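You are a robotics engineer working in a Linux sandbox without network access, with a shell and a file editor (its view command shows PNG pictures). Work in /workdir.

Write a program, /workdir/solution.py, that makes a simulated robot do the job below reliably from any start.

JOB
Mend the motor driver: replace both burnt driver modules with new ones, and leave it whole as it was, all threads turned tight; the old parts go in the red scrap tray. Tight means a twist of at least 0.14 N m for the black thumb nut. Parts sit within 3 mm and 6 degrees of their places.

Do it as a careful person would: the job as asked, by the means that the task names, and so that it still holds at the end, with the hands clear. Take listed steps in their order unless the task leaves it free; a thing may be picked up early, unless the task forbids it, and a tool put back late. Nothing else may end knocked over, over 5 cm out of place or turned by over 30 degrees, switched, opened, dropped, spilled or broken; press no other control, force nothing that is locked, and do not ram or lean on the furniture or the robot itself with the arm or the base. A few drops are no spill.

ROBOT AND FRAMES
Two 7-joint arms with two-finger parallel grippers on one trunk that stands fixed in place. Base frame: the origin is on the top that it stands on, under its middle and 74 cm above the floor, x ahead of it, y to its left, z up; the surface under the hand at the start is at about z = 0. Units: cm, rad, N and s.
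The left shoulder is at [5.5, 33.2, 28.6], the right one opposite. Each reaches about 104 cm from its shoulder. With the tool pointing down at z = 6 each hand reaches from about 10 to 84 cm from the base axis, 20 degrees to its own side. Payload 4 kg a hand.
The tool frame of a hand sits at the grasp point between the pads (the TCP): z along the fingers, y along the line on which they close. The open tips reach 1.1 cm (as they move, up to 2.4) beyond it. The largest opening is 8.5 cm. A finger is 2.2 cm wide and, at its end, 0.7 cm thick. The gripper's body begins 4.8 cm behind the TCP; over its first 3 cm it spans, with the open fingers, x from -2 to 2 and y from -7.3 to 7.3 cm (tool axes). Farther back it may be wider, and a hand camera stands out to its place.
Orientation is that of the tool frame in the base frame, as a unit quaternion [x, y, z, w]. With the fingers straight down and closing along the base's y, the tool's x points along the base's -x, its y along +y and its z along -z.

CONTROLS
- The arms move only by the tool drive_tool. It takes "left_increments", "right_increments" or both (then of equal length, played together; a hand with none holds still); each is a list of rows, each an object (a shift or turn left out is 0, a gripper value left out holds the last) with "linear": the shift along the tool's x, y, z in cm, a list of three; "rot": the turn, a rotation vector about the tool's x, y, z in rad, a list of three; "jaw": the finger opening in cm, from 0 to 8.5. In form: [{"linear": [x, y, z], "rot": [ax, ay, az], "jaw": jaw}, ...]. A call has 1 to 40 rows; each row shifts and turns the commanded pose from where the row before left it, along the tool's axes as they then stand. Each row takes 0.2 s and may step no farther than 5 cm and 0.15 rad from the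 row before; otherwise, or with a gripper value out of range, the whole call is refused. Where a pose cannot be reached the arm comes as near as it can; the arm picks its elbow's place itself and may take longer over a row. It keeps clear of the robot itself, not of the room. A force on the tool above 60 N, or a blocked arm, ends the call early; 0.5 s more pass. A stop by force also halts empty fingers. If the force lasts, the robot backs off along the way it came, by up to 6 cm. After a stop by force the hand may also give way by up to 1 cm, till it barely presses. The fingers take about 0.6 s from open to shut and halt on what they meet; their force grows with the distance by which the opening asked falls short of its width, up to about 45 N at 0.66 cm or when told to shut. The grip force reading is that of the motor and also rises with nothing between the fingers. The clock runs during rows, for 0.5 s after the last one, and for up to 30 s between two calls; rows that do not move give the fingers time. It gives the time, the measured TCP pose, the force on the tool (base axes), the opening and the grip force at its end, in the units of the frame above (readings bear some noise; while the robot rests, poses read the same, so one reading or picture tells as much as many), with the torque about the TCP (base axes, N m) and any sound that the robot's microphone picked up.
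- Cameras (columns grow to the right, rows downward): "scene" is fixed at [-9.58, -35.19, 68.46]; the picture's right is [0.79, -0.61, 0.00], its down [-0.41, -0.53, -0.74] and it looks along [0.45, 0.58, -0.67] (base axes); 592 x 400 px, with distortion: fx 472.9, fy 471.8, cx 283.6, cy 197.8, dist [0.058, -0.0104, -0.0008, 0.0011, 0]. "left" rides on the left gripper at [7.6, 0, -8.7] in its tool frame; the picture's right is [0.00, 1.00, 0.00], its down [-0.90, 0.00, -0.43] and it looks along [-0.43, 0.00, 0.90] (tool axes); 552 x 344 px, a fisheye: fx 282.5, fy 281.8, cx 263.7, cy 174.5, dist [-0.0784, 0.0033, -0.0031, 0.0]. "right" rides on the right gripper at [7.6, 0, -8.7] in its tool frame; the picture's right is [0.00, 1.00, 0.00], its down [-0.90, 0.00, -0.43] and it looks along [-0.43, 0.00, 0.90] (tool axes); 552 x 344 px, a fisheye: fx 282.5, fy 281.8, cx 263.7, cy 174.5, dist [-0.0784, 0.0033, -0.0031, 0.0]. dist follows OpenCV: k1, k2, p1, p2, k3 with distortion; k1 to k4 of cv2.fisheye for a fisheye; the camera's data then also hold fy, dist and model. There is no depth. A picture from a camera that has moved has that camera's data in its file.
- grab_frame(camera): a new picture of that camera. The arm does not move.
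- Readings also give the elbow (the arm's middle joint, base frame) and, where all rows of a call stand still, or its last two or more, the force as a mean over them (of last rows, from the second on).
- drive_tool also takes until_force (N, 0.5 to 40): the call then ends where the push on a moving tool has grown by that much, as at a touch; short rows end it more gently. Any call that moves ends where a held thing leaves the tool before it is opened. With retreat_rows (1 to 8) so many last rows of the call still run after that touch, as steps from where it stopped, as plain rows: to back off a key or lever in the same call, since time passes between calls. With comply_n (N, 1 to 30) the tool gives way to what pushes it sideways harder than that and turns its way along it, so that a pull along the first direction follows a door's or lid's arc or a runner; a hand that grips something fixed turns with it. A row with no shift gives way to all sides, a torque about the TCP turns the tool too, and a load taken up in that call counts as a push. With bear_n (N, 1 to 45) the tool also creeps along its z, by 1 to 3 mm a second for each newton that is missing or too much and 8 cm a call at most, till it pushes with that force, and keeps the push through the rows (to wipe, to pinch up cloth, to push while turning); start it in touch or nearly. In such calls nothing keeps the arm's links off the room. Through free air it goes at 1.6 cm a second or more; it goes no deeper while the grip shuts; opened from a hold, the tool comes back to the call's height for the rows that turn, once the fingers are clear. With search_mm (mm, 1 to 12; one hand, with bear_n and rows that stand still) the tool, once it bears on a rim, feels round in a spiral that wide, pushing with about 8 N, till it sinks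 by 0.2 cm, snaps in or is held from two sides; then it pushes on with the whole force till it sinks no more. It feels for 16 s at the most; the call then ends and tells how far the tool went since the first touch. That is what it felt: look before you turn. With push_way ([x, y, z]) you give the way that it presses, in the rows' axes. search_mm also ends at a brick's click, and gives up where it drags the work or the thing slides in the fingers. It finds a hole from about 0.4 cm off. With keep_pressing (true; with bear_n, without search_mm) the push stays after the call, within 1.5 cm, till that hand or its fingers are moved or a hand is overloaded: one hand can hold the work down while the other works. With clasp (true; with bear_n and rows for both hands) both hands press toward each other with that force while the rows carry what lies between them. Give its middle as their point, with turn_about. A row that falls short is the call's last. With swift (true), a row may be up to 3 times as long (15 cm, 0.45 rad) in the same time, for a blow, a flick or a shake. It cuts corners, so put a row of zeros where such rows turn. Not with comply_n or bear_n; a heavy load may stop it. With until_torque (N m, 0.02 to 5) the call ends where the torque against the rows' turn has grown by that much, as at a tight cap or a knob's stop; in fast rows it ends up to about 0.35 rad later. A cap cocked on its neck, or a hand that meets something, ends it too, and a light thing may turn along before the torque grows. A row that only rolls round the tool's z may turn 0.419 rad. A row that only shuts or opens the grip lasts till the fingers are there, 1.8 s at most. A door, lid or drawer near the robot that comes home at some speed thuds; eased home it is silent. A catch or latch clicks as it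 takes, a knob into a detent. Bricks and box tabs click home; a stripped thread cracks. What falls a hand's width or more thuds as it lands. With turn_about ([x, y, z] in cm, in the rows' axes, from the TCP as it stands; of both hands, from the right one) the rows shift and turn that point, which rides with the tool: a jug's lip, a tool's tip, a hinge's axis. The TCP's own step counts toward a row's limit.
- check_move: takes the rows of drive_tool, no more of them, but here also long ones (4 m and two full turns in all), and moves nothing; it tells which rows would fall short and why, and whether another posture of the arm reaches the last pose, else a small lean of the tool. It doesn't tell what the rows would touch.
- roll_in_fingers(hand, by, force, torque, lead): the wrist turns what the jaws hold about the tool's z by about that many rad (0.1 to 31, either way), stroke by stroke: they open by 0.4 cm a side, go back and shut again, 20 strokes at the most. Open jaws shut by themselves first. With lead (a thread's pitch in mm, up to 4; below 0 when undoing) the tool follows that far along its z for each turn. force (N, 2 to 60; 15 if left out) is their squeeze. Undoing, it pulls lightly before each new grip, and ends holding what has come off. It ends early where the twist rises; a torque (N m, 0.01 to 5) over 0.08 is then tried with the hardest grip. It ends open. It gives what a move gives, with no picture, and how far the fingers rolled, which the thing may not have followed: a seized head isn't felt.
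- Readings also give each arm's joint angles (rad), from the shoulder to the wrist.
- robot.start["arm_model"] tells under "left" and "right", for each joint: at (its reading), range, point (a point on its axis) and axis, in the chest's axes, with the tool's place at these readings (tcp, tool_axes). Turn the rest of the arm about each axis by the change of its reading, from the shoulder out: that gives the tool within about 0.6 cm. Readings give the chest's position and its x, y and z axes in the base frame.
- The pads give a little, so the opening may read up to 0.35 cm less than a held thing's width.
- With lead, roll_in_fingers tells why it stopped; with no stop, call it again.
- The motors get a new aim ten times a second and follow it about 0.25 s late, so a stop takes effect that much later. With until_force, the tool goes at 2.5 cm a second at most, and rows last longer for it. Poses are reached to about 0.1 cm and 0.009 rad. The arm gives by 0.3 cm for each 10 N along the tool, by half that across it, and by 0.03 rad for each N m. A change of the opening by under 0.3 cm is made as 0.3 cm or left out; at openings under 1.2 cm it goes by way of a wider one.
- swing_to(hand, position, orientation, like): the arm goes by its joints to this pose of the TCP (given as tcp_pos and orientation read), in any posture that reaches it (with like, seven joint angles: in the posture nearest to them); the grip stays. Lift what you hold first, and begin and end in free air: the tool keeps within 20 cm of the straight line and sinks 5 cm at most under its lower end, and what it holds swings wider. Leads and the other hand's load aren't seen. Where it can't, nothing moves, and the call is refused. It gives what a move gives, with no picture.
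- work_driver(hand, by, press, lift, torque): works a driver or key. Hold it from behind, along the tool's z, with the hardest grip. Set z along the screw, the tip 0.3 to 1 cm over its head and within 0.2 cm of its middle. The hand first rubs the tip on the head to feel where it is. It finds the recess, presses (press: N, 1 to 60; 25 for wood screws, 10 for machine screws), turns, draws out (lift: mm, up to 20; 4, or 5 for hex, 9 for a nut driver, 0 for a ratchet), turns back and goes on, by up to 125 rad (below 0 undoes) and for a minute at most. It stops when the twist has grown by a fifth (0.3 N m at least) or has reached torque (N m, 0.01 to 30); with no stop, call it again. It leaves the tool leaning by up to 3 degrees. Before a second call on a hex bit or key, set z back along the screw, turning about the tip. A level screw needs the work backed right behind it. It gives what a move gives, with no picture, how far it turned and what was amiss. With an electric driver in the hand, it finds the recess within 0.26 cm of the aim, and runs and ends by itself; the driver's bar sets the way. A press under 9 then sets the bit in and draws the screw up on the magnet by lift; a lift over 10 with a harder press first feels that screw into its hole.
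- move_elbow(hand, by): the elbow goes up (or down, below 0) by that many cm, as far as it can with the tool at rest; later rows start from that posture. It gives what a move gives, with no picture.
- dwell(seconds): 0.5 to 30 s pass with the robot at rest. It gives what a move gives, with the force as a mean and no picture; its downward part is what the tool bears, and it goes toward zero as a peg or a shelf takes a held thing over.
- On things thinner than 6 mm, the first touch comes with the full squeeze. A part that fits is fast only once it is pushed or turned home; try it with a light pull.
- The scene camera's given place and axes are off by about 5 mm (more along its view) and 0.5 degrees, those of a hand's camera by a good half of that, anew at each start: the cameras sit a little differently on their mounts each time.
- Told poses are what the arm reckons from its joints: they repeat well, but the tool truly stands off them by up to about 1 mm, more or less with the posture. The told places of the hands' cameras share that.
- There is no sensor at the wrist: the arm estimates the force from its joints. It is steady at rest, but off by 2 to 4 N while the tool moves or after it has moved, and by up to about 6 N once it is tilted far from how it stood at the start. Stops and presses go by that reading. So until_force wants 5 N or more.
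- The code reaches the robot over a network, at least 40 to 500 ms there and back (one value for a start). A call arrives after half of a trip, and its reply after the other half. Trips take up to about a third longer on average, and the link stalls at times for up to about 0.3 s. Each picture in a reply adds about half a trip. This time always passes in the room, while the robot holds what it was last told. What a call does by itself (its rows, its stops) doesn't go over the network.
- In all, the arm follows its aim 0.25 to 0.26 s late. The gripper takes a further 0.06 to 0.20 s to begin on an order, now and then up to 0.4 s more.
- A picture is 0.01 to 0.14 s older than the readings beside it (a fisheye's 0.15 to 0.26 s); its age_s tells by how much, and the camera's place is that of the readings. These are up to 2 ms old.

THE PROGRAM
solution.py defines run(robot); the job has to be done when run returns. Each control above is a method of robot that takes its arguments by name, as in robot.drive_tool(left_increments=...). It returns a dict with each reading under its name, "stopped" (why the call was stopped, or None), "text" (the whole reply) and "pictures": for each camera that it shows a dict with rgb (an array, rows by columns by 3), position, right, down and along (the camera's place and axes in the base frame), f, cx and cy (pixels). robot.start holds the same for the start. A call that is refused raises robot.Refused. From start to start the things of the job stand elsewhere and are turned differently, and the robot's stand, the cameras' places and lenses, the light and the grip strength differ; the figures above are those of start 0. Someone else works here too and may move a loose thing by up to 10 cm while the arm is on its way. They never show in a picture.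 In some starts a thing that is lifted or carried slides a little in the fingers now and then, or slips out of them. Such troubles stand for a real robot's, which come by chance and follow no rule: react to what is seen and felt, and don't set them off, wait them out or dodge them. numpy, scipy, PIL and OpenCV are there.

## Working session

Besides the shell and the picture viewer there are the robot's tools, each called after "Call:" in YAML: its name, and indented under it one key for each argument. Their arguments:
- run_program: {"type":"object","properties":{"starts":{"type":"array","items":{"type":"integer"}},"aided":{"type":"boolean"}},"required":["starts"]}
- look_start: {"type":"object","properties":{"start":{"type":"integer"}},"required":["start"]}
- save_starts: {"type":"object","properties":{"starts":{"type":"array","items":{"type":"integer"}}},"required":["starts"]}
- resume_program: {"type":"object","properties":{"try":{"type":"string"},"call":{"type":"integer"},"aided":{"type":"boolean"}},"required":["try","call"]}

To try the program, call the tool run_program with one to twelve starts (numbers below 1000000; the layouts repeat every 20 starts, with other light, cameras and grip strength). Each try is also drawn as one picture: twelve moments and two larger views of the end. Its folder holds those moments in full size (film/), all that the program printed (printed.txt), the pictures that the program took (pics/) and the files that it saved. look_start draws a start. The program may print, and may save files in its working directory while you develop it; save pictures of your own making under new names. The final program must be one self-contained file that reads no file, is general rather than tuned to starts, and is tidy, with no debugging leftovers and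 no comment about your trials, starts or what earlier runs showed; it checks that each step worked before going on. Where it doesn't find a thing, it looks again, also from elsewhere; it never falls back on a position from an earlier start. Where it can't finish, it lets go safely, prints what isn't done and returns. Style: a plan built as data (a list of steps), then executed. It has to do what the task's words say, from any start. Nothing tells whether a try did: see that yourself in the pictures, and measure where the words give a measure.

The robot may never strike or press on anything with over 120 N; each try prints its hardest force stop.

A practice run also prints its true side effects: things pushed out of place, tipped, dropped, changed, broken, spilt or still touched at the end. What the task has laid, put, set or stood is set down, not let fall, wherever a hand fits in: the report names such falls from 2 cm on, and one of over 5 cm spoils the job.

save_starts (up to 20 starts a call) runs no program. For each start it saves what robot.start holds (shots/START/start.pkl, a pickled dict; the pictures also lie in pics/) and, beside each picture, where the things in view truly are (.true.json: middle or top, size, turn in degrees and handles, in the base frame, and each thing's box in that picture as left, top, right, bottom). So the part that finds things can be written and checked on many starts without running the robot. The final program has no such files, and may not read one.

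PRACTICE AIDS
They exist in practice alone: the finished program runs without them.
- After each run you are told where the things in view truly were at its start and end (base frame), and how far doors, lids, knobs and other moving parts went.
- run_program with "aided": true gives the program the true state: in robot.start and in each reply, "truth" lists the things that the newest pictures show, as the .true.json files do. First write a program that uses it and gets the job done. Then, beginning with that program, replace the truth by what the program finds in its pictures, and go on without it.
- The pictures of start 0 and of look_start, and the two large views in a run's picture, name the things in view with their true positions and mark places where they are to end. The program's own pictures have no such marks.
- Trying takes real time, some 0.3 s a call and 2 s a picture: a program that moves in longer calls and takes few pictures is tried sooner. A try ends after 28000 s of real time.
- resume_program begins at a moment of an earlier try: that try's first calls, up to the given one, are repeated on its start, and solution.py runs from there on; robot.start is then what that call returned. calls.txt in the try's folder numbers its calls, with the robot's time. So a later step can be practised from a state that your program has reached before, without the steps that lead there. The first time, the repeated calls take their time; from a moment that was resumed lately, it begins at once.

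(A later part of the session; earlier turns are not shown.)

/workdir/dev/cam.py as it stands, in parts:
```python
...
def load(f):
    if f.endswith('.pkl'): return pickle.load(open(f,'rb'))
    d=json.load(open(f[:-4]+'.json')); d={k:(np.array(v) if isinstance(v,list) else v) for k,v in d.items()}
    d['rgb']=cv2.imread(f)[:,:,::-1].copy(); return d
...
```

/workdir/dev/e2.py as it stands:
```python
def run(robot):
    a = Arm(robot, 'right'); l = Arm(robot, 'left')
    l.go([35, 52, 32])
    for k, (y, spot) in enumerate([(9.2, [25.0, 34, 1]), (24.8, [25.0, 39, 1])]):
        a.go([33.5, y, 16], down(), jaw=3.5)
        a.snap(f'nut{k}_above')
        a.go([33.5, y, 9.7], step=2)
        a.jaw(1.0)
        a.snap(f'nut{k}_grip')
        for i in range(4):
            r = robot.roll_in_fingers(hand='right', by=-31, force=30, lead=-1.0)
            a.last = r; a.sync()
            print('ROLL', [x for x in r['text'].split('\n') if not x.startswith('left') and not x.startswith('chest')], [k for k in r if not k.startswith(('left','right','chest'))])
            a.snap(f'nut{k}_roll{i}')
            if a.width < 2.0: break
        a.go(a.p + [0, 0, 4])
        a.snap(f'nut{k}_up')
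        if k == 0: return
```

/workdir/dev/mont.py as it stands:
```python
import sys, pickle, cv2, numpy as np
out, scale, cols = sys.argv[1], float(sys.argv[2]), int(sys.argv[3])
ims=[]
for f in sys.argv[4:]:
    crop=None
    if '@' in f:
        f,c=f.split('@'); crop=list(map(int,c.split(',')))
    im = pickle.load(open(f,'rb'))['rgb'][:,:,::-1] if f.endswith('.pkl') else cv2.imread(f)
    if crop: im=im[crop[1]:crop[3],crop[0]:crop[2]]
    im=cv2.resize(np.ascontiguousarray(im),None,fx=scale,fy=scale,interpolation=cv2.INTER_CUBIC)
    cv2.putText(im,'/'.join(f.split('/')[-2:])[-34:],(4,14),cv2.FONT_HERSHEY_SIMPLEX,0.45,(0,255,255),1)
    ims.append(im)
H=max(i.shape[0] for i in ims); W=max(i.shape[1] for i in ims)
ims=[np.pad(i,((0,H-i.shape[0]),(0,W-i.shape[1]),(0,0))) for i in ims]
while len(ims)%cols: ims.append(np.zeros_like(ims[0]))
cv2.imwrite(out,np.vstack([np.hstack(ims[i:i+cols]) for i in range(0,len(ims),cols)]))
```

Call:
resume_program:
  try: "003_start0"
  call: 14
  aided: true

```text
start 0: the program ran to its end; ended at 536 s after 74 calls; force stops 0; side effects: driver guard is still touched; picture: runs/004_start0/film.png
truly, at the start (base frame, cm): heat sink middle [33.5, 17.0, 4.5], turned -90.0 degrees; fan block middle [33.5, 17.0, 6.0], turned -90.0 degrees; yellow fan guard middle [33.5, 17.0, 7.1], turned -90.0 degrees; red driver module middle [28.7, -0.7, 1.8], turned 178.0 degrees; red driver module middle [25.3, -12.8, 0.8], turned 86.0 degrees; black thumb nut middle [33.5, 24.8, 8.2], turned -90.0 degrees; black thumb nut middle [33.5, 9.2, 8.2], turned -90.0 degrees; red scrap tray top [37.0, -1.5, 1.4], turned -90.0 degrees; red scrap tray middle [37.0, -1.5, 2.1], turned -90.0 degrees; driver leaflet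 middle [59.4, 12.9, 13.3], turned -90.0 degrees; repair fixture board middle [33.5, 19.0, 1.0], turned -90.0 degrees; driver chassis middle [33.5, 17.0, 4.6], turned -90.0 degrees; yellow cloth middle [32.7, -25.8, 2.3], its own corners [[42.0, -24.8, 0.1], [38.1, -31.1, 0.1], [27.2, -29.9, 0.1], [29.7, -16.2, 1.0]], 22% lying open
truly, at the end (base frame, cm): heat sink middle [33.5, 17.0, 4.5], turned -90.0 degrees; fan block middle [33.5, 17.0, 6.0], turned -89.0 degrees; yellow fan guard middle [33.5, 17.0, 7.1], turned -89.0 degrees; red driver module middle [28.7, -0.7, 1.8], turned 178.0 degrees; red driver module middle [25.3, -12.8, 0.8], turned 86.0 degrees; black thumb nut middle [27.6, 24.0, 2.1], turned -58.0 degrees; black thumb nut middle [25.0, 17.1, 1.7], turned -60.0 degrees; red scrap tray top [37.0, -1.5, 1.4], turned -90.0 degrees; driver chassis middle [33.5, 17.0, 4.6], turned -90.0 degrees; repair fixture board middle [33.5, 19.0, 1.0], turned -90.0 degrees; red scrap tray middle [37.0, -1.5, 2.1], turned -90.0 degrees; driver leaflet middle [59.4, 12.9, 13.3], turned -90.0 degrees; yellow cloth middle [32.7, -25.8, 2.3], its own corners [[42.0, -24.8, 0.1], [38.1, -31.1, 0.1], [27.2, -29.9, 0.1], [29.7, -16.2, 1.0]], 22% lying open
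2] err [-0.12 -0.09 -0.09] rot [-0.19 -0.4  -0.31] F [0.1 1.  0.4] w 3.49 g 0.1 t 524.8 None
[{'name': 'heat sink', 'centre': [33.5, 17.0, 4.5], 'size': [17.2, 4.4, 1.8], 'yaw': -90.0, 'tilt': 0, 'foot_top_z': [3.6, 5.4]}, {'name': 'fan block', 'centre': [33.5, 17.0, 6.0], 'size': [17.2, 4.4, 1.2], 'yaw': -90.0, 'tilt': 0, 'foot_top_z': [5.4, 6.6]}, {'name': 'yellow fan guard', 'centre': [33.5, 16.9, 7.1], 'size': [17.2, 4.4, 0.9], 'yaw': -90.0, 'tilt': 0, 'foot_top_z': [6.6, 7.5]}, {'name': 'red driver module', 'centre': [28.7, -0.7, 1.8], 'size': [2.1, 2.8, 1.7], 'yaw': 178.0, 'tilt': 0, 'foot_top_z': [1.0, 2.7]}, {'name': 'red driver module', 'centre': [25.3, -12.8, 0.8], 'size': [2.1, 2.8, 1.7], 'yaw': 86.0, 'tilt': 180, 'foot_top_z': [0.0, 1.7]}, {'name': 'black thumb nut', 'centre': [27.6, 24.0, 2.1], 'size': [1.9, 1.9, 1.4], 'yaw': -58.0, 'tilt': 142, 'foot_top_z': [0.8, 3.5]}, {'name': 'black thumb nut', 'centre': [25.0, 17.1, 1.7], 'size': [1.9, 1.9, 1.4], 'yaw': -60.0, 'tilt': 0, 'foot_top_z': [1.0, 2.4]}, {'name': 'red scrap tray', 'top': [37.0, -1.5, 1.4], 'size': [10.4, 8.4], 'yaw': -90.0}, {'name': 'driver chassis', 'centre': [33.5, 17.0, 4.6], 'size': [18.0, 9.6, 7.3], 'yaw': -89.0, 'tilt': 0, 'foot_top_z': [1.0, 8.3]}, {'name': 'repair fixture board', 'centre': [33.5, 19.0, 1.0], 'size': [56.0, 24.0, 2.0], 'yaw': -90.0, 'tilt': 0, 'foot_top_z': [0.0, 2.0]}, {'name': 'red scrap tray', 'centre': [37.0, -1.5, 2.1], 'size': [11.0, 9.0, 2.2], 'yaw': -90.0, 'tilt': 0, 'foot_top_z': [1.0, 3.2]}, {'name': 'driver leaflet', 'centre': [59.4, 12.9, 13.3], 'size': [42.0, 19.3, 26.5], 'yaw': -90.0, 'tilt': 0, 'foot_top_z': [0.0, 26.5]}, {'name': 'yellow cloth', 'centre': [32.7, -25.8, 2.3], 'corners': [[26.9, -31.1, 2.7], [31.9, -34.6, 3.0], [41.7, -23.6, 0.9], [29.7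, -16.2, 1.0]], 'top_z': 6.6, 'own_corners': [[42.0, -24.8, 0.1], [38.1, -31.1, 0.1], [27.2, -29.9, 0.1], [29.7, -16.2, 1.0]], 'lies_open': 0.22}]
go [34.22 17.    8.75] -> [34.55 16.99  9.82] err [ 0.33 -0.01  1.07] rot [ 0.34 -0.8  -0.23] F [ 4.7 -0.2 15.1] w 3.51 g 1.6 t 527.1 None
go [30.79 17.    8.12] -> [32.07 17.03  9.97] err [1.28 0.03 1.85] rot [ 0.43 -2.56 -0.22] F [17.4  2.5 26.5] w 3.51 g 2.0 t 529.5 None
go [32.5  17.   12.36] -> [32.37 16.92 12.31] err [-0.13 -0.08 -0.05] rot [-0.34 -0.23  0.11] F [-0.6 -0.4  0.1] w 3.49 g 0.1 t 532.0 None
go [33.5  17.72  8.75] -> [33.38 17.94  9.82] err [-0.12  0.22  1.07] rot [ 0.24 -0.24  0.16] F [-1.   1.3 16.9] w 3.51 g 2.6 t 535.2 None
```

View /workdir/tmp/a.png

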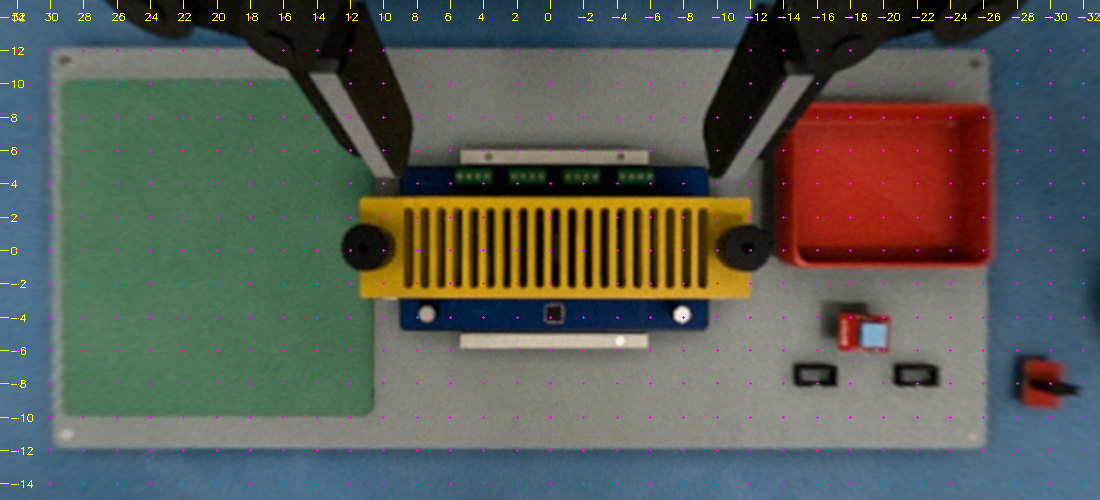

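```bash
ls /workdir/runs
```

```text
002_start0
003_start0
004_start0
```

```bash
cd /workdir; cut -c1-190 runs/004_start0/printed.txt | grep -v "^\[{" | grep -v TRUE | head -70; ls -l --time-style=full-iso runs/004_start0/*.pkl runs/004_start0/{solution.py,film.png} runs/003_start0/{*.pkl,solution.py,film.png} | awk '{print $7,$9}' | sort
```

```text
go [25. 17. 14.] -> [24.98 17.   14.04] err [-0.02  0.    0.04] rot [ 0.12 -0.44  0.27] F [ 0.3  0.6 -0.9] w 1.88 g 44.7 t 225.0 None
go [25.  17.   4.5] -> [24.93 16.94  4.37] err [-0.07 -0.06 -0.13] rot [-0.11 -0.03  0.38] F [0.3 1.  1. ] w 1.88 g 44.3 t 226.7 None
go [25. 17.  3.] -> [24.99 17.04  3.52] err [-0.01  0.04  0.52] rot [-0.11 -0.03  0.38] F [0.1 0.7 1. ] w 1.88 g 44.6 t 228.3 stopped in row 1 (right hand): the force on the tool changed by 
jaw 3.5 -> w 3.49 g 0.1 F [0.4 0.9 0.5] pos [24.99 17.04  3.51] None
go [25. 17. 12.] -> [24.99 16.83 12.11] err [-0.01 -0.17  0.11] rot [ 0.14 -0.08  0.  ] F [-0.1  0.9 -1.6] w 3.49 g 0.1 t 231.3 None
go [ 30. -15.  25.] -> [ 29.79 -15.14  24.99] err [-0.21 -0.14 -0.01] rot [ 0.11 -0.34 -0.11] F [ 0.3  1.1 -0.4] w 3.49 g 0.1 t 234.5 None
go [33.5 24.8 20. ] -> [33.45 24.72 19.98] err [-0.05 -0.08 -0.02] rot [0.19 0.17 0.08] F [ 1.  -0.1  0.4] w 3.21 g 0.0 t 237.0 None
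go [33.5 24.8 10.1] -> [33.51 24.82 10.08] err [ 0.01  0.02 -0.02] rot [ 0.06 -0.15  0.08] F [ 1.3 -0.9 -1. ] w 3.21 g 0.0 t 239.0 None
    {'stopped': None, 't': 308.3, 'fingers rolled': -14.853, 'strokes': 6}
[33.47 24.72 10.36] 2.88 [0.471, 0.312, 0.237, 2.316, -0.161, 0.52, -1.602]
    {'stopped': None, 't': 384.3, 'fingers rolled': -15.01, 'strokes': 6}
[33.37 24.7  10.53] 2.88 [1.288, 0.773, 1.539, 2.351, -0.972, 1.014, -3.058]
    {'stopped': 'it has come off its thread and is still held', 't': 436.1, 'fingers rolled': -9.25, 'strokes': 4}
[33.44 24.77 11.14] 1.92 [1.3, 0.768, 1.555, 2.334, -0.939, 1.03, -2.911]
go [33.44 24.77 14.14] -> [33.37 24.77 14.18] err [-0.07  0.    0.04] rot [-0.04  0.11  0.  ] F [ 0.9 -1.  -2.3] w 1.92 g 44.9 t 437.2 None
go [25. 23. 14.] -> [24.97 23.01 14.04] err [-0.03  0.01  0.04] rot [ 0.02 -0.26 -0.03] F [ 1.1  0.6 -0.5] w 1.92 g 45.2 t 440.3 None
go [25.  23.   4.5] -> [25.15 22.88  7.73] err [ 0.15 -0.12  3.23] rot [0.19 0.17 0.23] F [ 0.6 -0.5  1.9] w 1.92 g 44.8 t 445.8 None
go [25. 23.  3.] -> [25.35 22.8   7.11] err [ 0.35 -0.2   4.11] rot [0.2  0.78 0.23] F [ 0.4 -0.1  1.7] w 1.92 g 44.8 t 447.0 None
jaw 3.5 -> w 3.49 g 0.1 F [ 0.5 -0.1  1.7] pos [25.33 22.81  7.11] None
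go [25. 23. 14.] -> [25.43 22.72 18.12] err [ 0.43 -0.28  4.12] rot [0.11 0.57 0.23] F [ 0.5 -0.4 -0.6] w 3.49 g 0.1 t 449.7 None
go [33.5 17.  18. ] -> [34.03 16.74 21.98] err [ 0.53 -0.26  3.98] rot [ 0.32  0.65 -0.  ] F [-0.1 -0.3 -1.1] w 6.48 g 0.2 t 451.8 None
[0.269, 0.169, -0.288, 1.988, 0.054, 1.005, -2.154] [6.283, -0.873]
go [33.5  14.74 16.64] -> [34.01 14.49 20.66] err [ 0.51 -0.25  4.02] rot [0.36 0.8  0.14] F [ 0.4 -1.2  1.5] w 6.48 g 0.0 t 453.4 None
go [33.5 17.  14. ] -> [33.9  16.85 18.01] err [ 0.4  -0.15  4.01] rot [0.24 0.57 0.16] F [-0.1 -0.8  0.7] w 6.01 g 0.0 t 455.4 None
go [33.5 17.   9. ] -> [33.86 16.82 13.04] err [ 0.36 -0.18  4.04] rot [0.32 0.65 0.16] F [-0.2 -0.4  0.8] w 6.01 g 0.1 t 457.1 None
jaw 3.0 -> w 3.0 g 0.0 F [-0.3 -0.3  0.9] pos [33.86 16.82 13.03] None
go [33.5 17.  11.7] -> [33.9  16.77 15.69] err [ 0.4  -0.23  3.99] rot [0.24 0.57 0.16] F [-0.6 -1.4 -0.7] w 3.0 g 0.0 t 460.6 None
go [41.  38.  11.7] -> [41.39 37.85 15.68] err [ 0.39 -0.15  3.98] rot [0.16 0.65 0.16] F [-0.4 -0.7  0.9] w 3.0 g 0.0 t 463.4 None
go [41.  38.   4.2] -> [41.3  37.81  8.2 ] err [ 0.3  -0.19  4.  ] rot [0.32 0.65 0.16] F [-0.1 -0.4  0.2] w 3.0 g 0.1 t 464.7 None
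go [41. 38.  3.] -> [41.29 37.84  6.96] err [ 0.29 -0.16  3.96] rot [0.32 0.65 0.16] F [-0.2  0.2  0.6] w 3.0 g 0.1 t 466.0 None
jaw 6.0 -> w 6.01 g 0.0 F [-0.3  0.3  0.7] pos [41.29 37.84  6.98] None
go [41. 38. 14.] -> [41.37 37.82 18.05] err [ 0.37 -0.18  4.05] rot [0.24 0.57 0.16] F [-0.8  0.2 -0.3] w 6.01 g 0.0 t 469.1 None
go [33.5  14.74 15.74] -> [33.95 14.48 19.76] err [ 0.45 -0.26  4.02] rot [0.28 0.69 0.29] F [-0.2 -1.   0.7] w 6.01 g 0.0 t 472.1 None
go [33.5 17.  14. ] -> [33.97 16.81 18.03] err [ 0.47 -0.19  4.03] rot [0.24 0.57 0.32] F [-0.2  0.2  0.1] w 6.01 g 0.1 t 474.1 None
go [33.5 17.   7.8] -> [33.86 16.81 11.72] err [ 0.36 -0.19  3.92] rot [0.32 0.81 0.32] F [1.  0.2 0.9] w 6.01 g 0.1 t 475.8 None
jaw 3.0 -> w 3.0 g 0.2 F [1.1 0.3 1.1] pos [33.87 16.81 11.77] None
go [33.5 17.  11.7] -> [33.88 16.79 15.8 ] err [ 0.38 -0.21  4.1 ] rot [0.24 0.73 0.32] F [ 0.1 -0.5 -0.6] w 3.0 g 0.1 t 479.5 None
go [33.5 38.  11.7] -> [33.94 37.72 15.8 ] err [ 0.44 -0.28  4.1 ] rot [0.24 0.73 0.16] F [ 0.4 -0.2  0.3] w 3.0 g 0.1 t 482.9 None
go [33.5 38.   4.2] -> [33.83 37.85  8.34] err [ 0.33 -0.15  4.14] rot [0.24 0.73 0.32] F [-0.1 -0.2  0.3] w 3.0 g 0.0 t 484.9 None
go [33.5 38.   3. ] -> [33.75 37.82  7.11] err [ 0.25 -0.18  4.11] rot [0.24 0.73 0.16] F [ 0.2 -1.2 -0.4] w 3.0 g 0.0 t 486.3 None
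jaw 6.0 -> w 6.01 g 0.1 F [ 0.3 -1.4 -0.3] pos [33.76 37.84  7.14] None
go [33.5 38.  14. ] -> [33.96 37.78 18.14] err [ 0.46 -0.22  4.14] rot [0.41 0.57 0.16] F [-0.4  0.4 -1.7] w 6.01 g 0.0 t 489.3 None
go [33.5  14.74 14.54] -> [33.99 14.44 18.5 ] err [ 0.49 -0.3   3.96] rot [0.28 0.88 0.15] F [-0.1 -1.6  0.3] w 5.96 g 0.1 t 492.1 None
go [33.5 17.  14. ] -> [33.94 16.83 18.02] err [ 0.44 -0.17  4.02] rot [-0.08  0.73  0.16] F [ 0.7 -1.  -0.7] w 6.01 g 0.1 t 494.1 None
go [33.5 17.   6. ] -> [33.86 16.89  9.98] err [ 0.36 -0.11  3.98] rot [0.24 0.89 0.16] F [ 0.9 -1.4  0.9] w 6.01 g 0.0 t 495.8 None
jaw 3.0 -> w 3.0 g 0.1 F [ 0.8 -1.2  0.8] pos [33.86 16.89 10.02] None
go [33.5 17.  11.7] -> [33.92 16.81 15.74] err [ 0.42 -0.19  4.04] rot [0.08 0.73 0.16] F [ 0.2 -0.4 -1.7] w 3.0 g 0.0 t 499.8 None
go [26.  38.  11.7] -> [26.36 37.77 15.87] err [ 0.36 -0.23  4.17] rot [-0.    0.65  0.16] F [ 0.9 -0.5  0. ] w 3.0 g 0.0 t 502.6 None
go [26.  38.   4.2] -> [26.34 37.88  8.41] err [ 0.34 -0.12  4.21] rot [0.32 0.97 0.16] F [-0.2 -1.2 -0.2] w 3.0 g 0.1 t 505.8 None
go [26. 38.  3.] -> [26.41 37.84  7.21] err [ 0.41 -0.16  4.21] rot [0.16 0.97 0.16] F [-0.2 -1.2  0.3] w 3.0 g 0.0 t 509.3 None
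jaw 6.0 -> w 6.01 g 0.1 F [-0.3 -1.1  0.2] pos [26.39 37.85  7.22] None
go [26. 38. 14.] -> [26.45 37.83 18.21] err [ 0.45 -0.17  4.21] rot [0.24 0.73 0.16] F [-0.3  0.1 -1.1] w 6.01 g 0.0 t 512.2 None
go [33.5  35.12 15.12] -> [33.95 34.98 19.16] err [ 0.45 -0.14  4.04] rot [-0.04  0.56  0.1 ] F [ 0.2 -1.3  0.6] w 6.01 g 0.1 t 515.1 None
go [35. 50. 25.] -> [35.39 50.08 29.16] err [0.39 0.08 4.16] rot [ 2.63  1.72 -1.26] F [ 0.6 -1.1 -3. ] w 5.96 g 0.0 t 518.9 None
go [33.5 17.  20. ] -> [33.45 16.88 19.97] err [-0.05 -0.12 -0.03] rot [-0.11 -0.23 -0.11] F [ 0.2  1.2 -0.2] w 3.49 g 0.1 t 522.4 None
go [36.55 17.   11.91] -> [36.43 16.91 11.82] err [-0.12 -0.09 -0.09] rot [-0.19 -0.4  -0.31] F [0.1 1.  0.4] w 3.49 g 0.1 t 524.8 None
go [34.22 17.    8.75] -> [34.55 16.99  9.82] err [ 0.33 -0.01  1.07] rot [ 0.34 -0.8  -0.23] F [ 4.7 -0.2 15.1] w 3.51 g 1.6 t 527.1 None
go [30.79 17.    8.12] -> [32.07 17.03  9.97] err [1.28 0.03 1.85] rot [ 0.43 -2.56 -0.22] F [17.4  2.5 26.5] w 3.51 g 2.0 t 529.5 None
go [32.5  17.   12.36] -> [32.37 16.92 12.31] err [-0.13 -0.08 -0.05] rot [-0.34 -0.23  0.11] F [-0.6 -0.4  0.1] w 3.49 g 0.1 t 532.0 None
go [33.5  17.72  8.75] -> [33.38 17.94  9.82] err [-0.12  0.22  1.07] rot [ 0.24 -0.24  0.16] F [-1.   1.3 16.9] w 3.51 g 2.6 t 535.2 None
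00:00:00.000000000 runs/003_start0/film.png
00:00:00.000000000 runs/004_start0/film.png
09:53:52.214609311 runs/003_start0/solution.py
09:53:55.951391164 runs/003_start0/nut0_above.pkl
09:54:18.655343613 runs/003_start0/nut0_grip.pkl
09:58:50.355197508 runs/003_start0/nut0_roll0.pkl
10:01:40.109328315 runs/003_start0/nut0_roll1.pkl
10:04:10.393357817 runs/003_start0/nut0_roll2.pkl
10:04:13.309225603 runs/003_start0/nut0_up.pkl
10:22:09.767617196 runs/004_start0/solution.py
10:33:10.591645068 runs/004_start0/nut_down.pkl
10:46:39.610800718 runs/004_start0/guard_top.pkl
10:46:44.399053513 runs/004_start0/guard_grip.pkl
10:46:46.649151422 runs/004_start0/guard_up.pkl
10:46:53.183928866 runs/004_start0/guard_down.pkl
10:46:55.755000755 runs/004_start0/fan_top.pkl
10:46:59.931625103 runs/004_start0/fan_grip.pkl
10:47:02.279961082 runs/004_start0/fan_up.pkl
10:47:09.935680470 runs/004_start0/fan_down.pkl
10:47:12.538732850 runs/004_start0/sink_top.pkl
10:47:16.661916189 runs/004_start0/sink_grip.pkl
10:47:18.955337069 runs/004_start0/sink_up.pkl
10:47:27.763681222 runs/004_start0/sink_down.pkl
10:47:30.023808596 runs/004_start0/mat.pkl
10:47:36.540475397 runs/004_start0/open_top.pkl
10:47:43.832429043 runs/004_start0/open_0.pkl
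10:48:00.084663177 runs/004_start0/open_front.pkl
10:48:29.584438517 runs/004_start0/open_90.pkl
```

View /workdir/runs/004_start0/film.png

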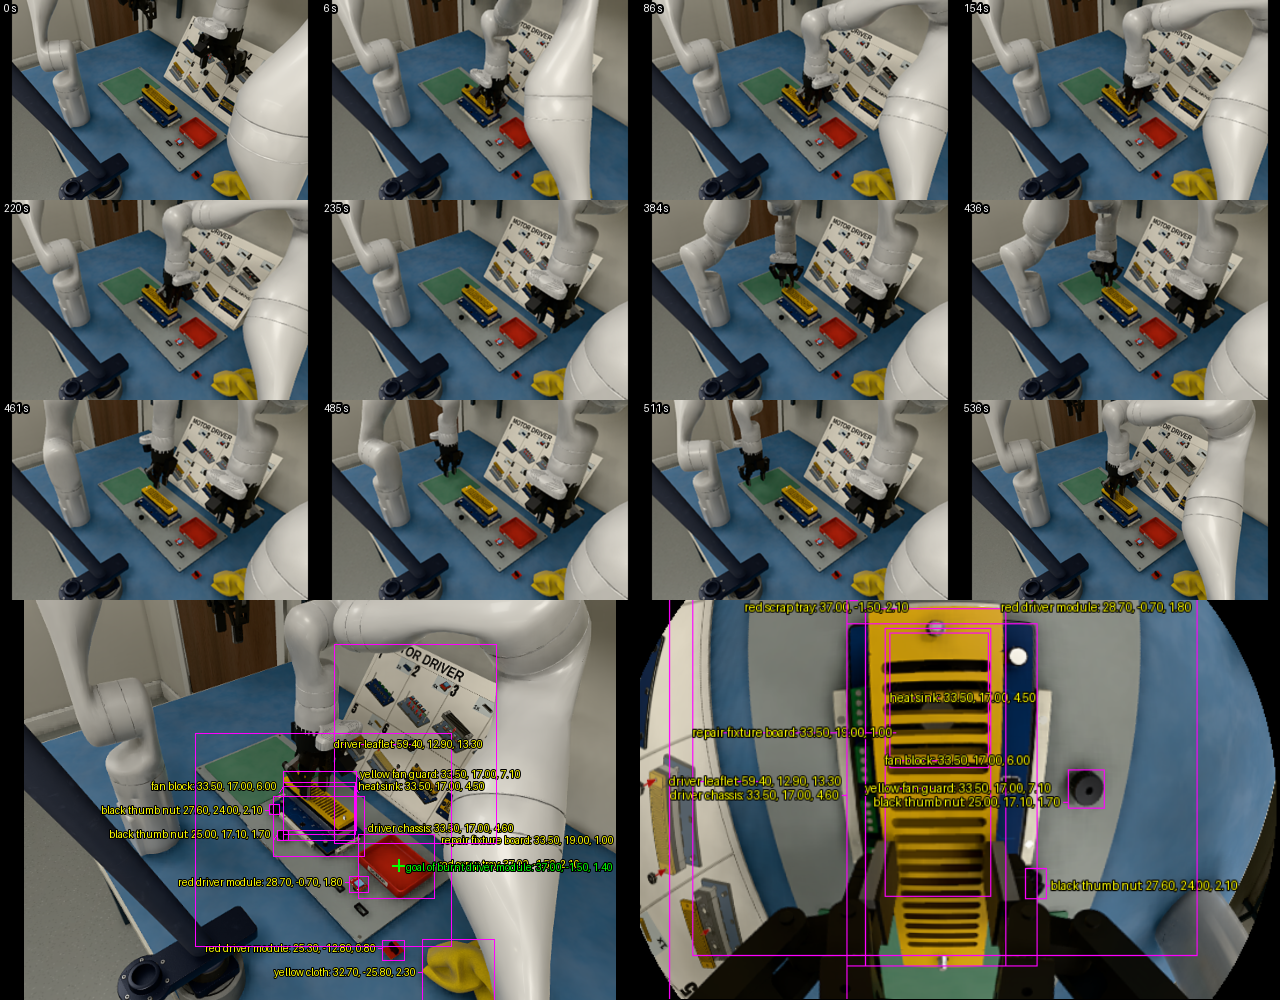

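```bash
cd /workdir; cat > dev/base.py <<'EOF'
import numpy as np, cv2, pickle, json, time
from scipy.spatial.transform import Rotation as Rot
np.set_printoptions(suppress=True, precision=3, linewidth=200)

def down(yaw=0.0, pitch=0.0, roll=0.0):
    R0 = np.diag([-1.0, 1.0, -1.0])
    return Rot.from_euler('z', yaw, degrees=True).as_matrix() @ Rot.from_euler('y', pitch, degrees=True).as_matrix() @ Rot.from_euler('x', roll, degrees=True).as_matrix() @ R0

CAM = np.array([7.6, 0, -8.7]); ALONG = np.array([-0.43, 0, 0.903])
def show(r):
    print('   ', {k: v for k, v in r.items() if not k.startswith(('left', 'right', 'chest', 'text', 'truth', 'pictures'))})
def tr(r, *names):
    out = [t for t in r.get('truth') or [] if any(n in t['name'] for n in names) and 'centre' in t]
    for t in out: print('   TRUE', t['name'], t['centre'], t.get('yaw'), t.get('tilt'))
    return out

class Arm:
    def __init__(s, robot, hand):
        s.r, s.h = robot, hand
        s.last = robot.start
    @property
    def pos(s): return np.array(s.last[s.h + '_tcp_pos'], float)
    @property
    def rot(s): return Rot.from_quat(s.last[s.h + '_orientation']).as_matrix()
    @property
    def force(s): return np.array(s.last[s.h + '_ft_force'], float)
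    @property
    def torque(s): return np.array(s.last[s.h + '_ft_torque'], float)
    @property
    def q(s): return np.array(s.last[s.h + '_joint angles'], float)
    @property
    def width(s): return s.last[s.h + '_grip_width']
    def rows(s, p0, R0, p1, R1, step=4.0, turn=0.14, jaw=None):
        rv = Rot.from_matrix(R0.T @ R1).as_rotvec()
        n = int(max(1, np.ceil(np.linalg.norm(p1 - p0) / step), np.ceil(np.linalg.norm(rv) / turn)))
        out = []
        for i in range(n):
            Ri = R0 @ Rot.from_rotvec(rv * i / n).as_matrix()
            row = {'linear': (Ri.T @ (p1 - p0) / n).tolist(), 'rot': (rv / n).tolist()}
            if jaw is not None: row['jaw'] = jaw
            out.append(row)
        return out
    def state(s, tag):
        r = s.last
        print(f"{tag} -> {s.pos} F {s.force} T {s.torque} w {s.width} g {r[s.h+'_grip_force']} q7 {s.q[6]} t {r['t']} {r['stopped'] or ''}", {k: v for k, v in r.items() if not k.startswith(('left', 'right', 'chest', 'text', 'truth', 'pictures', 'stopped')) and k != 't'} or '')
    def drive(s, rows, tag=None, **kw):
        for i in range(0, len(rows), 40):
            s.last = s.r.drive_tool(**{s.h + '_increments': rows[i:i + 40]}, **kw)
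            if s.last['stopped']: break
        if tag: s.state(tag)
        return s.last
    def go(s, p, R=None, step=4.0, jaw=None, fine=0, check=True, **kw):
        p = np.array(p, float); R = s.rot if R is None else R
        for i in range(1 + fine):
            res = s.drive(s.rows(s.pos, s.rot, p, R, step, jaw=jaw), **kw)
            s.state(f"go {p} err {s.pos-p} {np.round(np.degrees(Rot.from_matrix(s.rot@R.T).as_rotvec()),1)}")
            if np.linalg.norm(s.pos - p) < 0.04: break
        if check and not kw and np.linalg.norm(s.pos - p) > 0.8: raise RuntimeError('short')
        return res
    def shift(s, d, step=4.0, **kw):
        d = np.array(d, float)
        return s.drive(s.rows(s.pos, s.rot, s.pos + d, s.rot, step), f'shift {d}', **kw)
    def jaw(s, w, n=1):
        return s.drive([{'jaw': w}] * n, f'jaw {w}')
    def spin(s, a):
        n = int(np.ceil(abs(a) / 0.41))
        return [{'rot': [0, 0, a / n]}] * n if n else []
    def look(s, target, R, dist, **kw):
        return s.go(np.array(target) - R @ (CAM + ALONG * dist), R, **kw)
    def snap(s, name):
        res = s.r.grab_frame(camera=s.h)
        pic = res['pictures'][s.h]
        pic = dict(pic); pic['tcp'] = s.pos; pic['R'] = s.rot; pic['truth'] = res.get('truth'); pic['width'] = s.width; pic['q'] = s.q
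        pickle.dump(pic, open(name + '.pkl', 'wb'))
        return pic
EOF
cat > dev/e4.py <<'EOF'
def run(robot):
    a = Arm(robot, 'right'); l = Arm(robot, 'left')
    C = np.array(tr(robot.start, 'chassis')[0]['centre']) * [1, 1, 0]
    mods = tr(robot.start, 'module')
    a.go([42, -40, 32])
    l.go(C + [0, 0, 20], down(-90))
    for m in mods:
        for yaw in range(-180, 180, 45):
            p = np.array(m['centre']) + [0, 0, 2.2]
            rows = l.rows(l.pos, l.rot, p + [0, 0, 10], down(yaw), 50, 0.5) + l.rows(p + [0, 0, 10], down(yaw), p, down(yaw), 50, 0.5)
            r = robot.check_move(left_increments=rows)
            print('CHECK', p, yaw, r['text'][-400:].replace('\n', ' | '))
    for k, dy in enumerate([-7.8, 7.8]):
        l.go(C + [0, dy, 13], down(-90), jaw=2.9)
        l.drive(l.spin(2.85 - l.q[6]), 'wind'); print(l.q)
        l.go(C + [0, dy, 10.1], down(np.degrees(np.arctan2(-l.rot[1, 0], -l.rot[0, 0]))), step=2, fine=3)
        for i in range(9):
            l.drive([{'jaw': 1.2}] + l.spin(-2.85 - l.q[6]), f'stroke{i}'); print(l.q)
            if i >= 4:
                z0, f0 = l.pos[2], l.force[2]
                l.shift([0, 0, 0.4])
                if l.force[2] - f0 > -5: break
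                l.shift([0, 0, -0.4])
            l.drive([{'jaw': 2.7}, {'linear': [0, 0, -0.09]}] + l.spin(2.85 - l.q[6]), 'back')
        l.shift([0, 0, 1.5])
        tr(l.snap(f'nut{k}_up'), 'nut', 'chassis')
        l.drive(l.spin(3.0), 'unwind')
        l.go(C + [9, dy * 0.5, 12.5], down(-90))
        l.go(C + [9, dy * 0.5, 4.3], down(0))
        l.shift([0, 0, -1.3], until_force=5)
        l.jaw(2.9)
        l.snap(f'nut{k}_down')
        l.go(C + [9, dy * 0.5, 13])
    for name, z0, z1, y in [('guard', 6.6, 7.5, 26.5), ('fan', 5.4, 6.6, 20), ('sink', 3.6, 5.4, 13.5)]:
        l.look(C + [0, 0, z1], down(-90, 0), 22, jaw=8.5); tr(l.snap(name + '_top'), 'sink', 'fan', 'nut')
        l.go(C + [0, 0, 11], down(-90), jaw=5.6)
        l.go(C + [0, 0, z0 + 0.15 + 2.25], down(-90), step=2, fine=1)
        l.jaw(3.5)
        l.snap(name + '_grip')
        l.shift([0, 0, 8.8 - z0], step=1)
        tr(l.snap(name + '_up'), 'sink', 'fan')
        l.go(C + [3.4, 19, 11.3], down(-90))
        l.go(C + [3.4, y, 7.0], down(0))
        l.go(C + [3.4, y, 4.0], down(0))
        l.shift([0, 0, -1.3], until_force=5)
        l.jaw(5.6)
        l.snap(name + '_down')
        l.go(C + [3.4, y, 13], down(0))
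        tr(l.snap(name + '_left'), 'sink', 'fan')
    l.look(C + [3, 20, 2], down(0, 10), 24, jaw=8.5); tr(l.snap('mat'), 'sink', 'fan')
    l.look(C + [0, 0, 3], down(0, 0), 19); tr(l.snap('open_0'), 'module', 'chassis')
    l.look(C + [0, 0, 3], down(0, 25), 18); l.snap('open_top')
    l.look(C + [0, 0, 3], down(-90, 0), 19); l.snap('open_90')
    l.look(C + [0, 0, 3], down(-180, 0), 19); l.snap('open_180')
    l.look(C + [0, 0, 3], down(-180, -30), 17); l.snap('open_180b')
    l.look(C + [0, 0, 3], down(-180, 0), 21)
    l.go(C + [0, 0, 14], down(-90))
EOF
cat dev/base.py dev/e4.py > solution.py
```

```text
(no output)
```

Call:
run_program:
  starts: [0,9]
  aided: true

```text
start 0: the program crashed; ended at 4 s after 1 calls; force stops 0; side effects: none; picture: runs/005_start0/film.png
truly, at the start (base frame, cm): heat sink middle [33.5, 17.0, 4.5], turned -90.0 degrees; fan block middle [33.5, 17.0, 6.0], turned -90.0 degrees; yellow fan guard middle [33.5, 17.0, 7.1], turned -90.0 degrees; red driver module middle [28.7, -0.7, 1.8], turned 178.0 degrees; red driver module middle [25.3, -12.8, 0.8], turned 86.0 degrees; black thumb nut middle [33.5, 24.8, 8.2], turned -90.0 degrees; black thumb nut middle [33.5, 9.2, 8.2], turned -90.0 degrees; red scrap tray top [37.0, -1.5, 1.4], turned -90.0 degrees; red scrap tray middle [37.0, -1.5, 2.1], turned -90.0 degrees; driver leaflet middle [59.4, 12.9, 13.3], turned -90.0 degrees; repair fixture board middle [33.5, 19.0, 1.0], turned -90.0 degrees; driver chassis middle [33.5, 17.0, 4.6], turned -90.0 degrees; yellow cloth middle [32.7, -25.8, 2.3], its own corners [[42.0, -24.8, 0.1], [38.1, -31.1, 0.1], [27.2, -29.9, 0.1], [29.7, -16.2, 1.0]], 22% lying open
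truly, at the end (base frame, cm): heat sink middle [33.5, 17.0, 4.5], turned -90.0 degrees; fan block middle [33.5, 17.0, 6.0], turned -90.0 degrees; yellow fan guard middle [33.5, 17.0, 7.1], turned -90.0 degrees; red driver module middle [28.7, -0.7, 1.8], turned 178.0 degrees; red driver module middle [25.3, -12.8, 0.8], turned 86.0 degrees; black thumb nut middle [33.5, 24.8, 8.2], turned -90.0 degrees; black thumb nut middle [33.5, 9.2, 8.2], turned -90.0 degrees; red scrap tray top [37.0, -1.5, 1.4], turned -90.0 degrees; yellow cloth middle [32.7, -25.8, 2.3], its own corners [[42.0, -24.8, 0.1], [38.1, -31.1, 0.1], [27.2, -29.9, 0.1], [29.7, -16.2, 1.0]], 22% lying open; repair fixture board middle [33.5, 19.0, 1.0], turned -90.0 degrees; driver chassis middle [33.5, 17.0, 4.6], turned -90.0 degrees; driver leaflet middle [59.4, 12.9, 13.3], turned -90.0 degrees; servo box middle [23.5, -51.0, 1.7], turned -87.0 degrees; carton leaflet middle [54.4, -65.0, 13.3], turned -90.0 degrees; red scrap tray middle [37.0, -1.5, 2.1], turned -90.0 degrees
   TRUE driver chassis [33.5, 17.0, 4.6] -90.0 0
   TRUE red driver module [28.7, -0.7, 1.8] 178.0 0
   TRUE red driver module [25.3, -12.8, 0.8] 86.0 180
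go [ 42. -40.  32.] err [-0.72  5.66 -0.44] [0. 0. 0.] -> [ 41.28 -34.34  31.56] F [0.2 1.3 0. ] T [-0.23  0.1   0.03] w 8.53 g 0.1 q7 3.061 t 3.4 stopped in row 10 (right hand): the arm was blocked; the commanded pose is now the measured one {'the right forearm leant on something, up to 19 N': '', 'stops so far': 1}
Traceback (most recent call last):
  File "solution.py", line 80, in run
    a.go([42, -40, 32])
    ~~~~^^^^^^^^^^^^^^^
  File "solution.py", line 58, in go
    if check and not kw and np.linalg.norm(s.pos - p) > 0.8: raise RuntimeError('short')
                                                             ^^^^^^^^^^^^^^^^^^^^^^^^^^^
RuntimeError: short

start 9: the program crashed; ended at 4 s after 1 calls; force stops 0; side effects: none; picture: runs/005_start9/film.png
truly, at the start (base frame, cm): heat sink middle [28.5, 2.0, 4.5], turned -90.0 degrees; fan block middle [28.5, 2.0, 6.0], turned -90.0 degrees; yellow fan guard middle [28.5, 2.0, 7.1], turned -90.0 degrees; red driver module middle [13.3, -15.0, 0.8], turned -76.0 degrees; red driver module middle [14.6, -22.2, 0.8], turned -39.0 degrees; black thumb nut middle [28.5, 9.8, 8.2], turned -90.0 degrees; black thumb nut middle [28.5, -5.8, 8.2], turned -90.0 degrees; red scrap tray top [32.0, -16.5, 1.4], turned -90.0 degrees; driver leaflet middle [54.7, -1.8, 13.3], turned -89.0 degrees; driver chassis middle [28.5, 2.0, 4.6], turned -90.0 degrees; repair fixture board middle [28.5, 4.0, 1.0], turned -90.0 degrees; red scrap tray middle [32.0, -16.5, 2.1], turned -90.0 degrees; yellow cloth middle [27.7, -40.8, 2.3], its own corners [[37.1, -39.8, 0.1], [33.1, -46.1, 0.1], [22.2, -44.9, 0.1], [24.7, -31.2, 1.0]], 22% lying open
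truly, at the end (base frame, cm): heat sink middle [28.5, 2.0, 4.5], turned -90.0 degrees; fan block middle [28.5, 2.0, 6.0], turned -90.0 degrees; yellow fan guard middle [28.5, 2.0, 7.1], turned -90.0 degrees; red driver module middle [13.3, -15.0, 0.8], turned -76.0 degrees; red driver module middle [14.6, -22.2, 0.8], turned -39.0 degrees; black thumb nut middle [28.5, 9.8, 8.2], turned -90.0 degrees; black thumb nut middle [28.5, -5.8, 8.2], turned -90.0 degrees; red scrap tray top [32.0, -16.5, 1.4], turned -90.0 degrees; driver leaflet middle [54.7, -1.8, 13.3], turned -89.0 degrees; driver chassis middle [28.5, 2.0, 4.6], turned -90.0 degrees; repair fixture board middle [28.5, 4.0, 1.0], turned -90.0 degrees; red scrap tray middle [32.0, -16.5, 2.1], turned -90.0 degrees; yellow cloth middle [27.7, -40.8, 2.3], its own corners [[37.1, -39.8, 0.1], [33.1, -46.1, 0.1], [22.2, -44.9, 0.1], [24.7, -31.2, 1.0]], 22% lying open
   TRUE driver chassis [28.5, 2.0, 4.6] -90.0 0
   TRUE red driver module [13.3, -15.0, 0.8] -76.0 0
   TRUE red driver module [14.6, -22.2, 0.8] -39.0 0
go [ 42. -40.  32.] err [-10.54  16.84   4.47] [-0.9 -1.1  2.1] -> [ 31.46 -23.16  36.47] F [-1.1  1.1  0.1] T [-0.26 -0.08  0.02] w 8.53 g 0.1 q7 2.19 t 3.7 stopped in row 3 (right hand): the arm was blocked (forearm on something outside); the commanded pose is now the measured one {'the right forearm leant on something, up to 49 N': '', 'hardest press of base, trunk or arm so far': '47 N', 'stops so far': 1}
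Traceback (most recent call last):
  File "solution.py", line 80, in run
    a.go([42, -40, 32])
    ~~~~^^^^^^^^^^^^^^^
  File "solution.py", line 58, in go
    if check and not kw and np.linalg.norm(s.pos - p) > 0.8: raise RuntimeError('short')
                                                             ^^^^^^^^^^^^^^^^^^^^^^^^^^^
RuntimeError: short
```

```bash
cd /workdir; ls runs; ls -l --time-style=full-iso runs/00[56]*/*.pkl runs/00[56]*/solution.py | awk '{print substr($7,1,8),$9}' | sort | awk 'NR%3==1'
```

```text
002_start0
003_start0
004_start0
005_start0
005_start9
10:53:52 runs/005_start0/solution.pyls: cannot access 'runs/00[56]*/*.pkl': No such file or directory
```

```bash
cd /workdir; python3 -c "
import pickle,numpy as np
for s in range(20):
    d=pickle.load(open(f'shots/{s}/start.pkl','rb'))
    print(s,'cam',d['pictures']['scene']['position'],'L',d['left_tcp_pos'],d['left_elbow'],d['left_joint angles'][6],'R',d['right_tcp_pos'],d['right_elbow'],d['arm_model']['left']['point'][0],d['arm_model']['right']['point'][0],d['chest position'])
"; ls runs/005_start9/film; python3 dev/mont.py tmp/a.png 1 2 runs/005_start9/film/$(ls runs/005_start9/film | head -1) runs/005_start9/film/$(ls runs/005_start9/film | tail -1) runs/005_start0/film/$(ls runs/005_start0/film | tail -1) shots/9/pics/000_right.png
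```

```text
0 cam [ -9.58 -35.19  68.46] L [40.18, 36.64, 29.45] [13.19, 52.09, 65.4] 2.635 R [37.46, -2.86, 29.61] [16.48, -24.9, 68.5] [6.0, 33.0, -12.83] [6.0, -33.0, -12.83] [-0.01, -0.01, 28.6]
1 cam [-28.36 -53.5   47.97] L [51.84, 16.32, 23.87] [29.31, 36.5, 63.39] 2.433 R [42.29, -18.0, 23.85] [20.6, -36.59, 67.9] [6.0, 33.0, -12.83] [6.0, -33.0, -12.83] [0.02, 0.01, 28.58]
2 cam [12.18 70.71 59.85] L [35.3, 12.88, 36.84] [8.99, 29.8, 70.4] 2.592 R [43.64, -14.41, 27.26] [20.71, -33.51, 68.01] [6.0, 33.0, -12.83] [6.0, -33.0, -12.83] [-0.0, 0.01, 28.58]
3 cam [-10.64 -41.43  73.49] L [48.06, 41.71, 23.86] [25.52, 22.01, 64.2] -2.403 R [45.71, -4.45, 23.95] [24.59, -25.3, 65.5] [6.0, 33.0, -12.83] [6.0, -33.0, -12.83] [0.01, 0.0, 28.58]
4 cam [-16.71 -43.68  70.24] L [38.37, 25.33, 30.87] [10.6, 37.31, 70.2] 2.756 R [43.26, -15.65, 29.48] [19.98, -35.21, 68.2] [6.0, 33.0, -12.83] [6.0, -33.0, -12.83] [0.01, 0.0, 28.57]
5 cam [-21.5  -31.55  79.52] L [44.4, 38.76, 23.9] [21.79, 19.4, 65.2] -2.41 R [37.63, -1.27, 26.5] [17.31, -22.89, 67.78] [6.0, 33.0, -12.83] [6.0, -33.0, -12.83] [0.01, -0.01, 28.58]
6 cam [-33.23 -50.73  37.19] L [37.62, 26.5, 31.15] [8.49, 34.72, 70.59] 2.887 R [45.16, -8.71, 28.15] [23.12, -29.69, 66.91] [6.0, 33.0, -12.83] [6.0, -33.0, -12.83] [0.01, -0.0, 28.59]
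7 cam [-8.48 45.39 78.96] L [46.84, 27.63, 23.9] [23.49, 46.49, 64.41] 2.478 R [44.55, -11.49, 26.65] [22.5, -31.78, 67.31] [6.0, 33.0, -12.83] [6.0, -33.0, -12.83] [0.01, -0.0, 28.58]
8 cam [-37.73 -46.67  35.56] L [41.23, 20.35, 26.75] [16.81, 36.6, 69.11] 2.58 R [43.94, -13.52, 26.42] [21.99, -33.58, 67.5] [6.0, 33.0, -12.83] [6.0, -33.0, -12.83] [-0.02, -0.0, 28.57]
9 cam [-26.91  47.56  61.94] L [45.68, 5.53, 23.88] [24.7, 26.41, 65.7] 2.379 R [30.59, -22.03, 36.76] [2.7, -36.31, 70.4] [6.0, 33.0, -12.83] [6.0, -33.0, -12.83] [0.0, 0.0, 28.6]
10 cam [-31.63 -43.1   60.92] L [47.27, 26.76, 23.9] [22.09, 41.6, 66.51] 2.63 R [45.12, -9.0, 23.91] [23.49, -28.69, 66.59] [6.0, 33.0, -12.83] [6.0, -33.0, -12.83] [0.0, -0.01, 28.58]
11 cam [-29.5  -52.43  37.67] L [30.47, 22.09, 35.49] [7.09, 42.91, 69.51] 2.435 R [44.96, -9.67, 23.89] [23.89, -29.9, 66.6] [6.0, 33.0, -12.83] [6.0, -33.0, -12.83] [0.0, 0.0, 28.58]
12 cam [-23.02 -37.1   63.35] L [44.67, 30.93, 23.86] [20.52, 48.19, 65.01] 2.539 R [44.51, -11.46, 23.84] [23.61, -31.6, 66.79] [6.0, 33.0, -12.83] [6.0, -33.0, -12.83] [0.01, 0.01, 28.58]
13 cam [11.86 30.1  94.64] L [45.87, 29.18, 23.87] [23.01, 48.9, 63.6] 2.447 R [36.71, -8.31, 31.1] [14.59, -29.39, 69.6] [6.0, 33.0, -12.83] [6.0, -33.0, -12.83] [0.01, -0.01, 28.58]
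14 cam [-38.85 107.24  43.09] L [26.04, 27.15, 32.05] [4.0, 49.19, 67.38] 2.375 R [37.48, -3.13, 26.38] [17.22, -24.5, 68.2] [6.0, 33.0, -12.83] [6.0, -33.0, -12.83] [0.0, 0.0, 28.57]
15 cam [-14.18 -29.03  82.36] L [46.94, 27.39, 23.9] [20.99, 40.21, 67.2] 2.707 R [44.5, -11.56, 27.48] [16.4, -22.12, 67.89] [6.0, 33.0, -12.83] [6.0, -33.0, -12.83] [0.01, -0.02, 28.58]
16 cam [-20.14 -49.87  58.82] L [38.51, 25.23, 31.57] [9.0, 33.09, 70.61] 2.901 R [43.32, -15.41, 26.49] [20.8, -34.7, 67.89] [6.0, 33.0, -12.83] [6.0, -33.0, -12.83] [0.0, -0.01, 28.58]
17 cam [-52.07 -69.69  51.76] L [34.15, 30.85, 36.88] [8.81, 49.41, 67.2] 2.527 R [37.66, -0.43, 30.75] [16.59, -22.99, 68.09] [6.0, 33.0, -12.83] [6.0, -33.0, -12.83] [0.01, 0.01, 28.58]
18 cam [ -8.48 -48.53  74.06] L [40.82, 21.16, 30.88] [27.38, 49.6, 60.79] 2.026 R [44.01, -13.49, 30.88] [29.71, -41.61, 62.29] [6.0, 33.0, -12.83] [6.0, -33.0, -12.83] [-0.0, 0.0, 28.57]
19 cam [ -4.97 -34.81  80.44] L [48.33, 24.92, 25.92] [22.9, 40.91, 66.3] 2.604 R [45.37, -7.96, 23.83] [24.38, -28.4, 66.19] [6.0, 33.0, -12.83] [6.0, -33.0, -12.83] [-0.0, 0.0, 28.57]
00_0s.png
01_0s.png
02_0s.png
03_0s.png
04_0s.png
05_0s.png
06_4s.png
07_4s.png
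08_4s.png
09_4s.png
10_4s.png
11_4s.png
```

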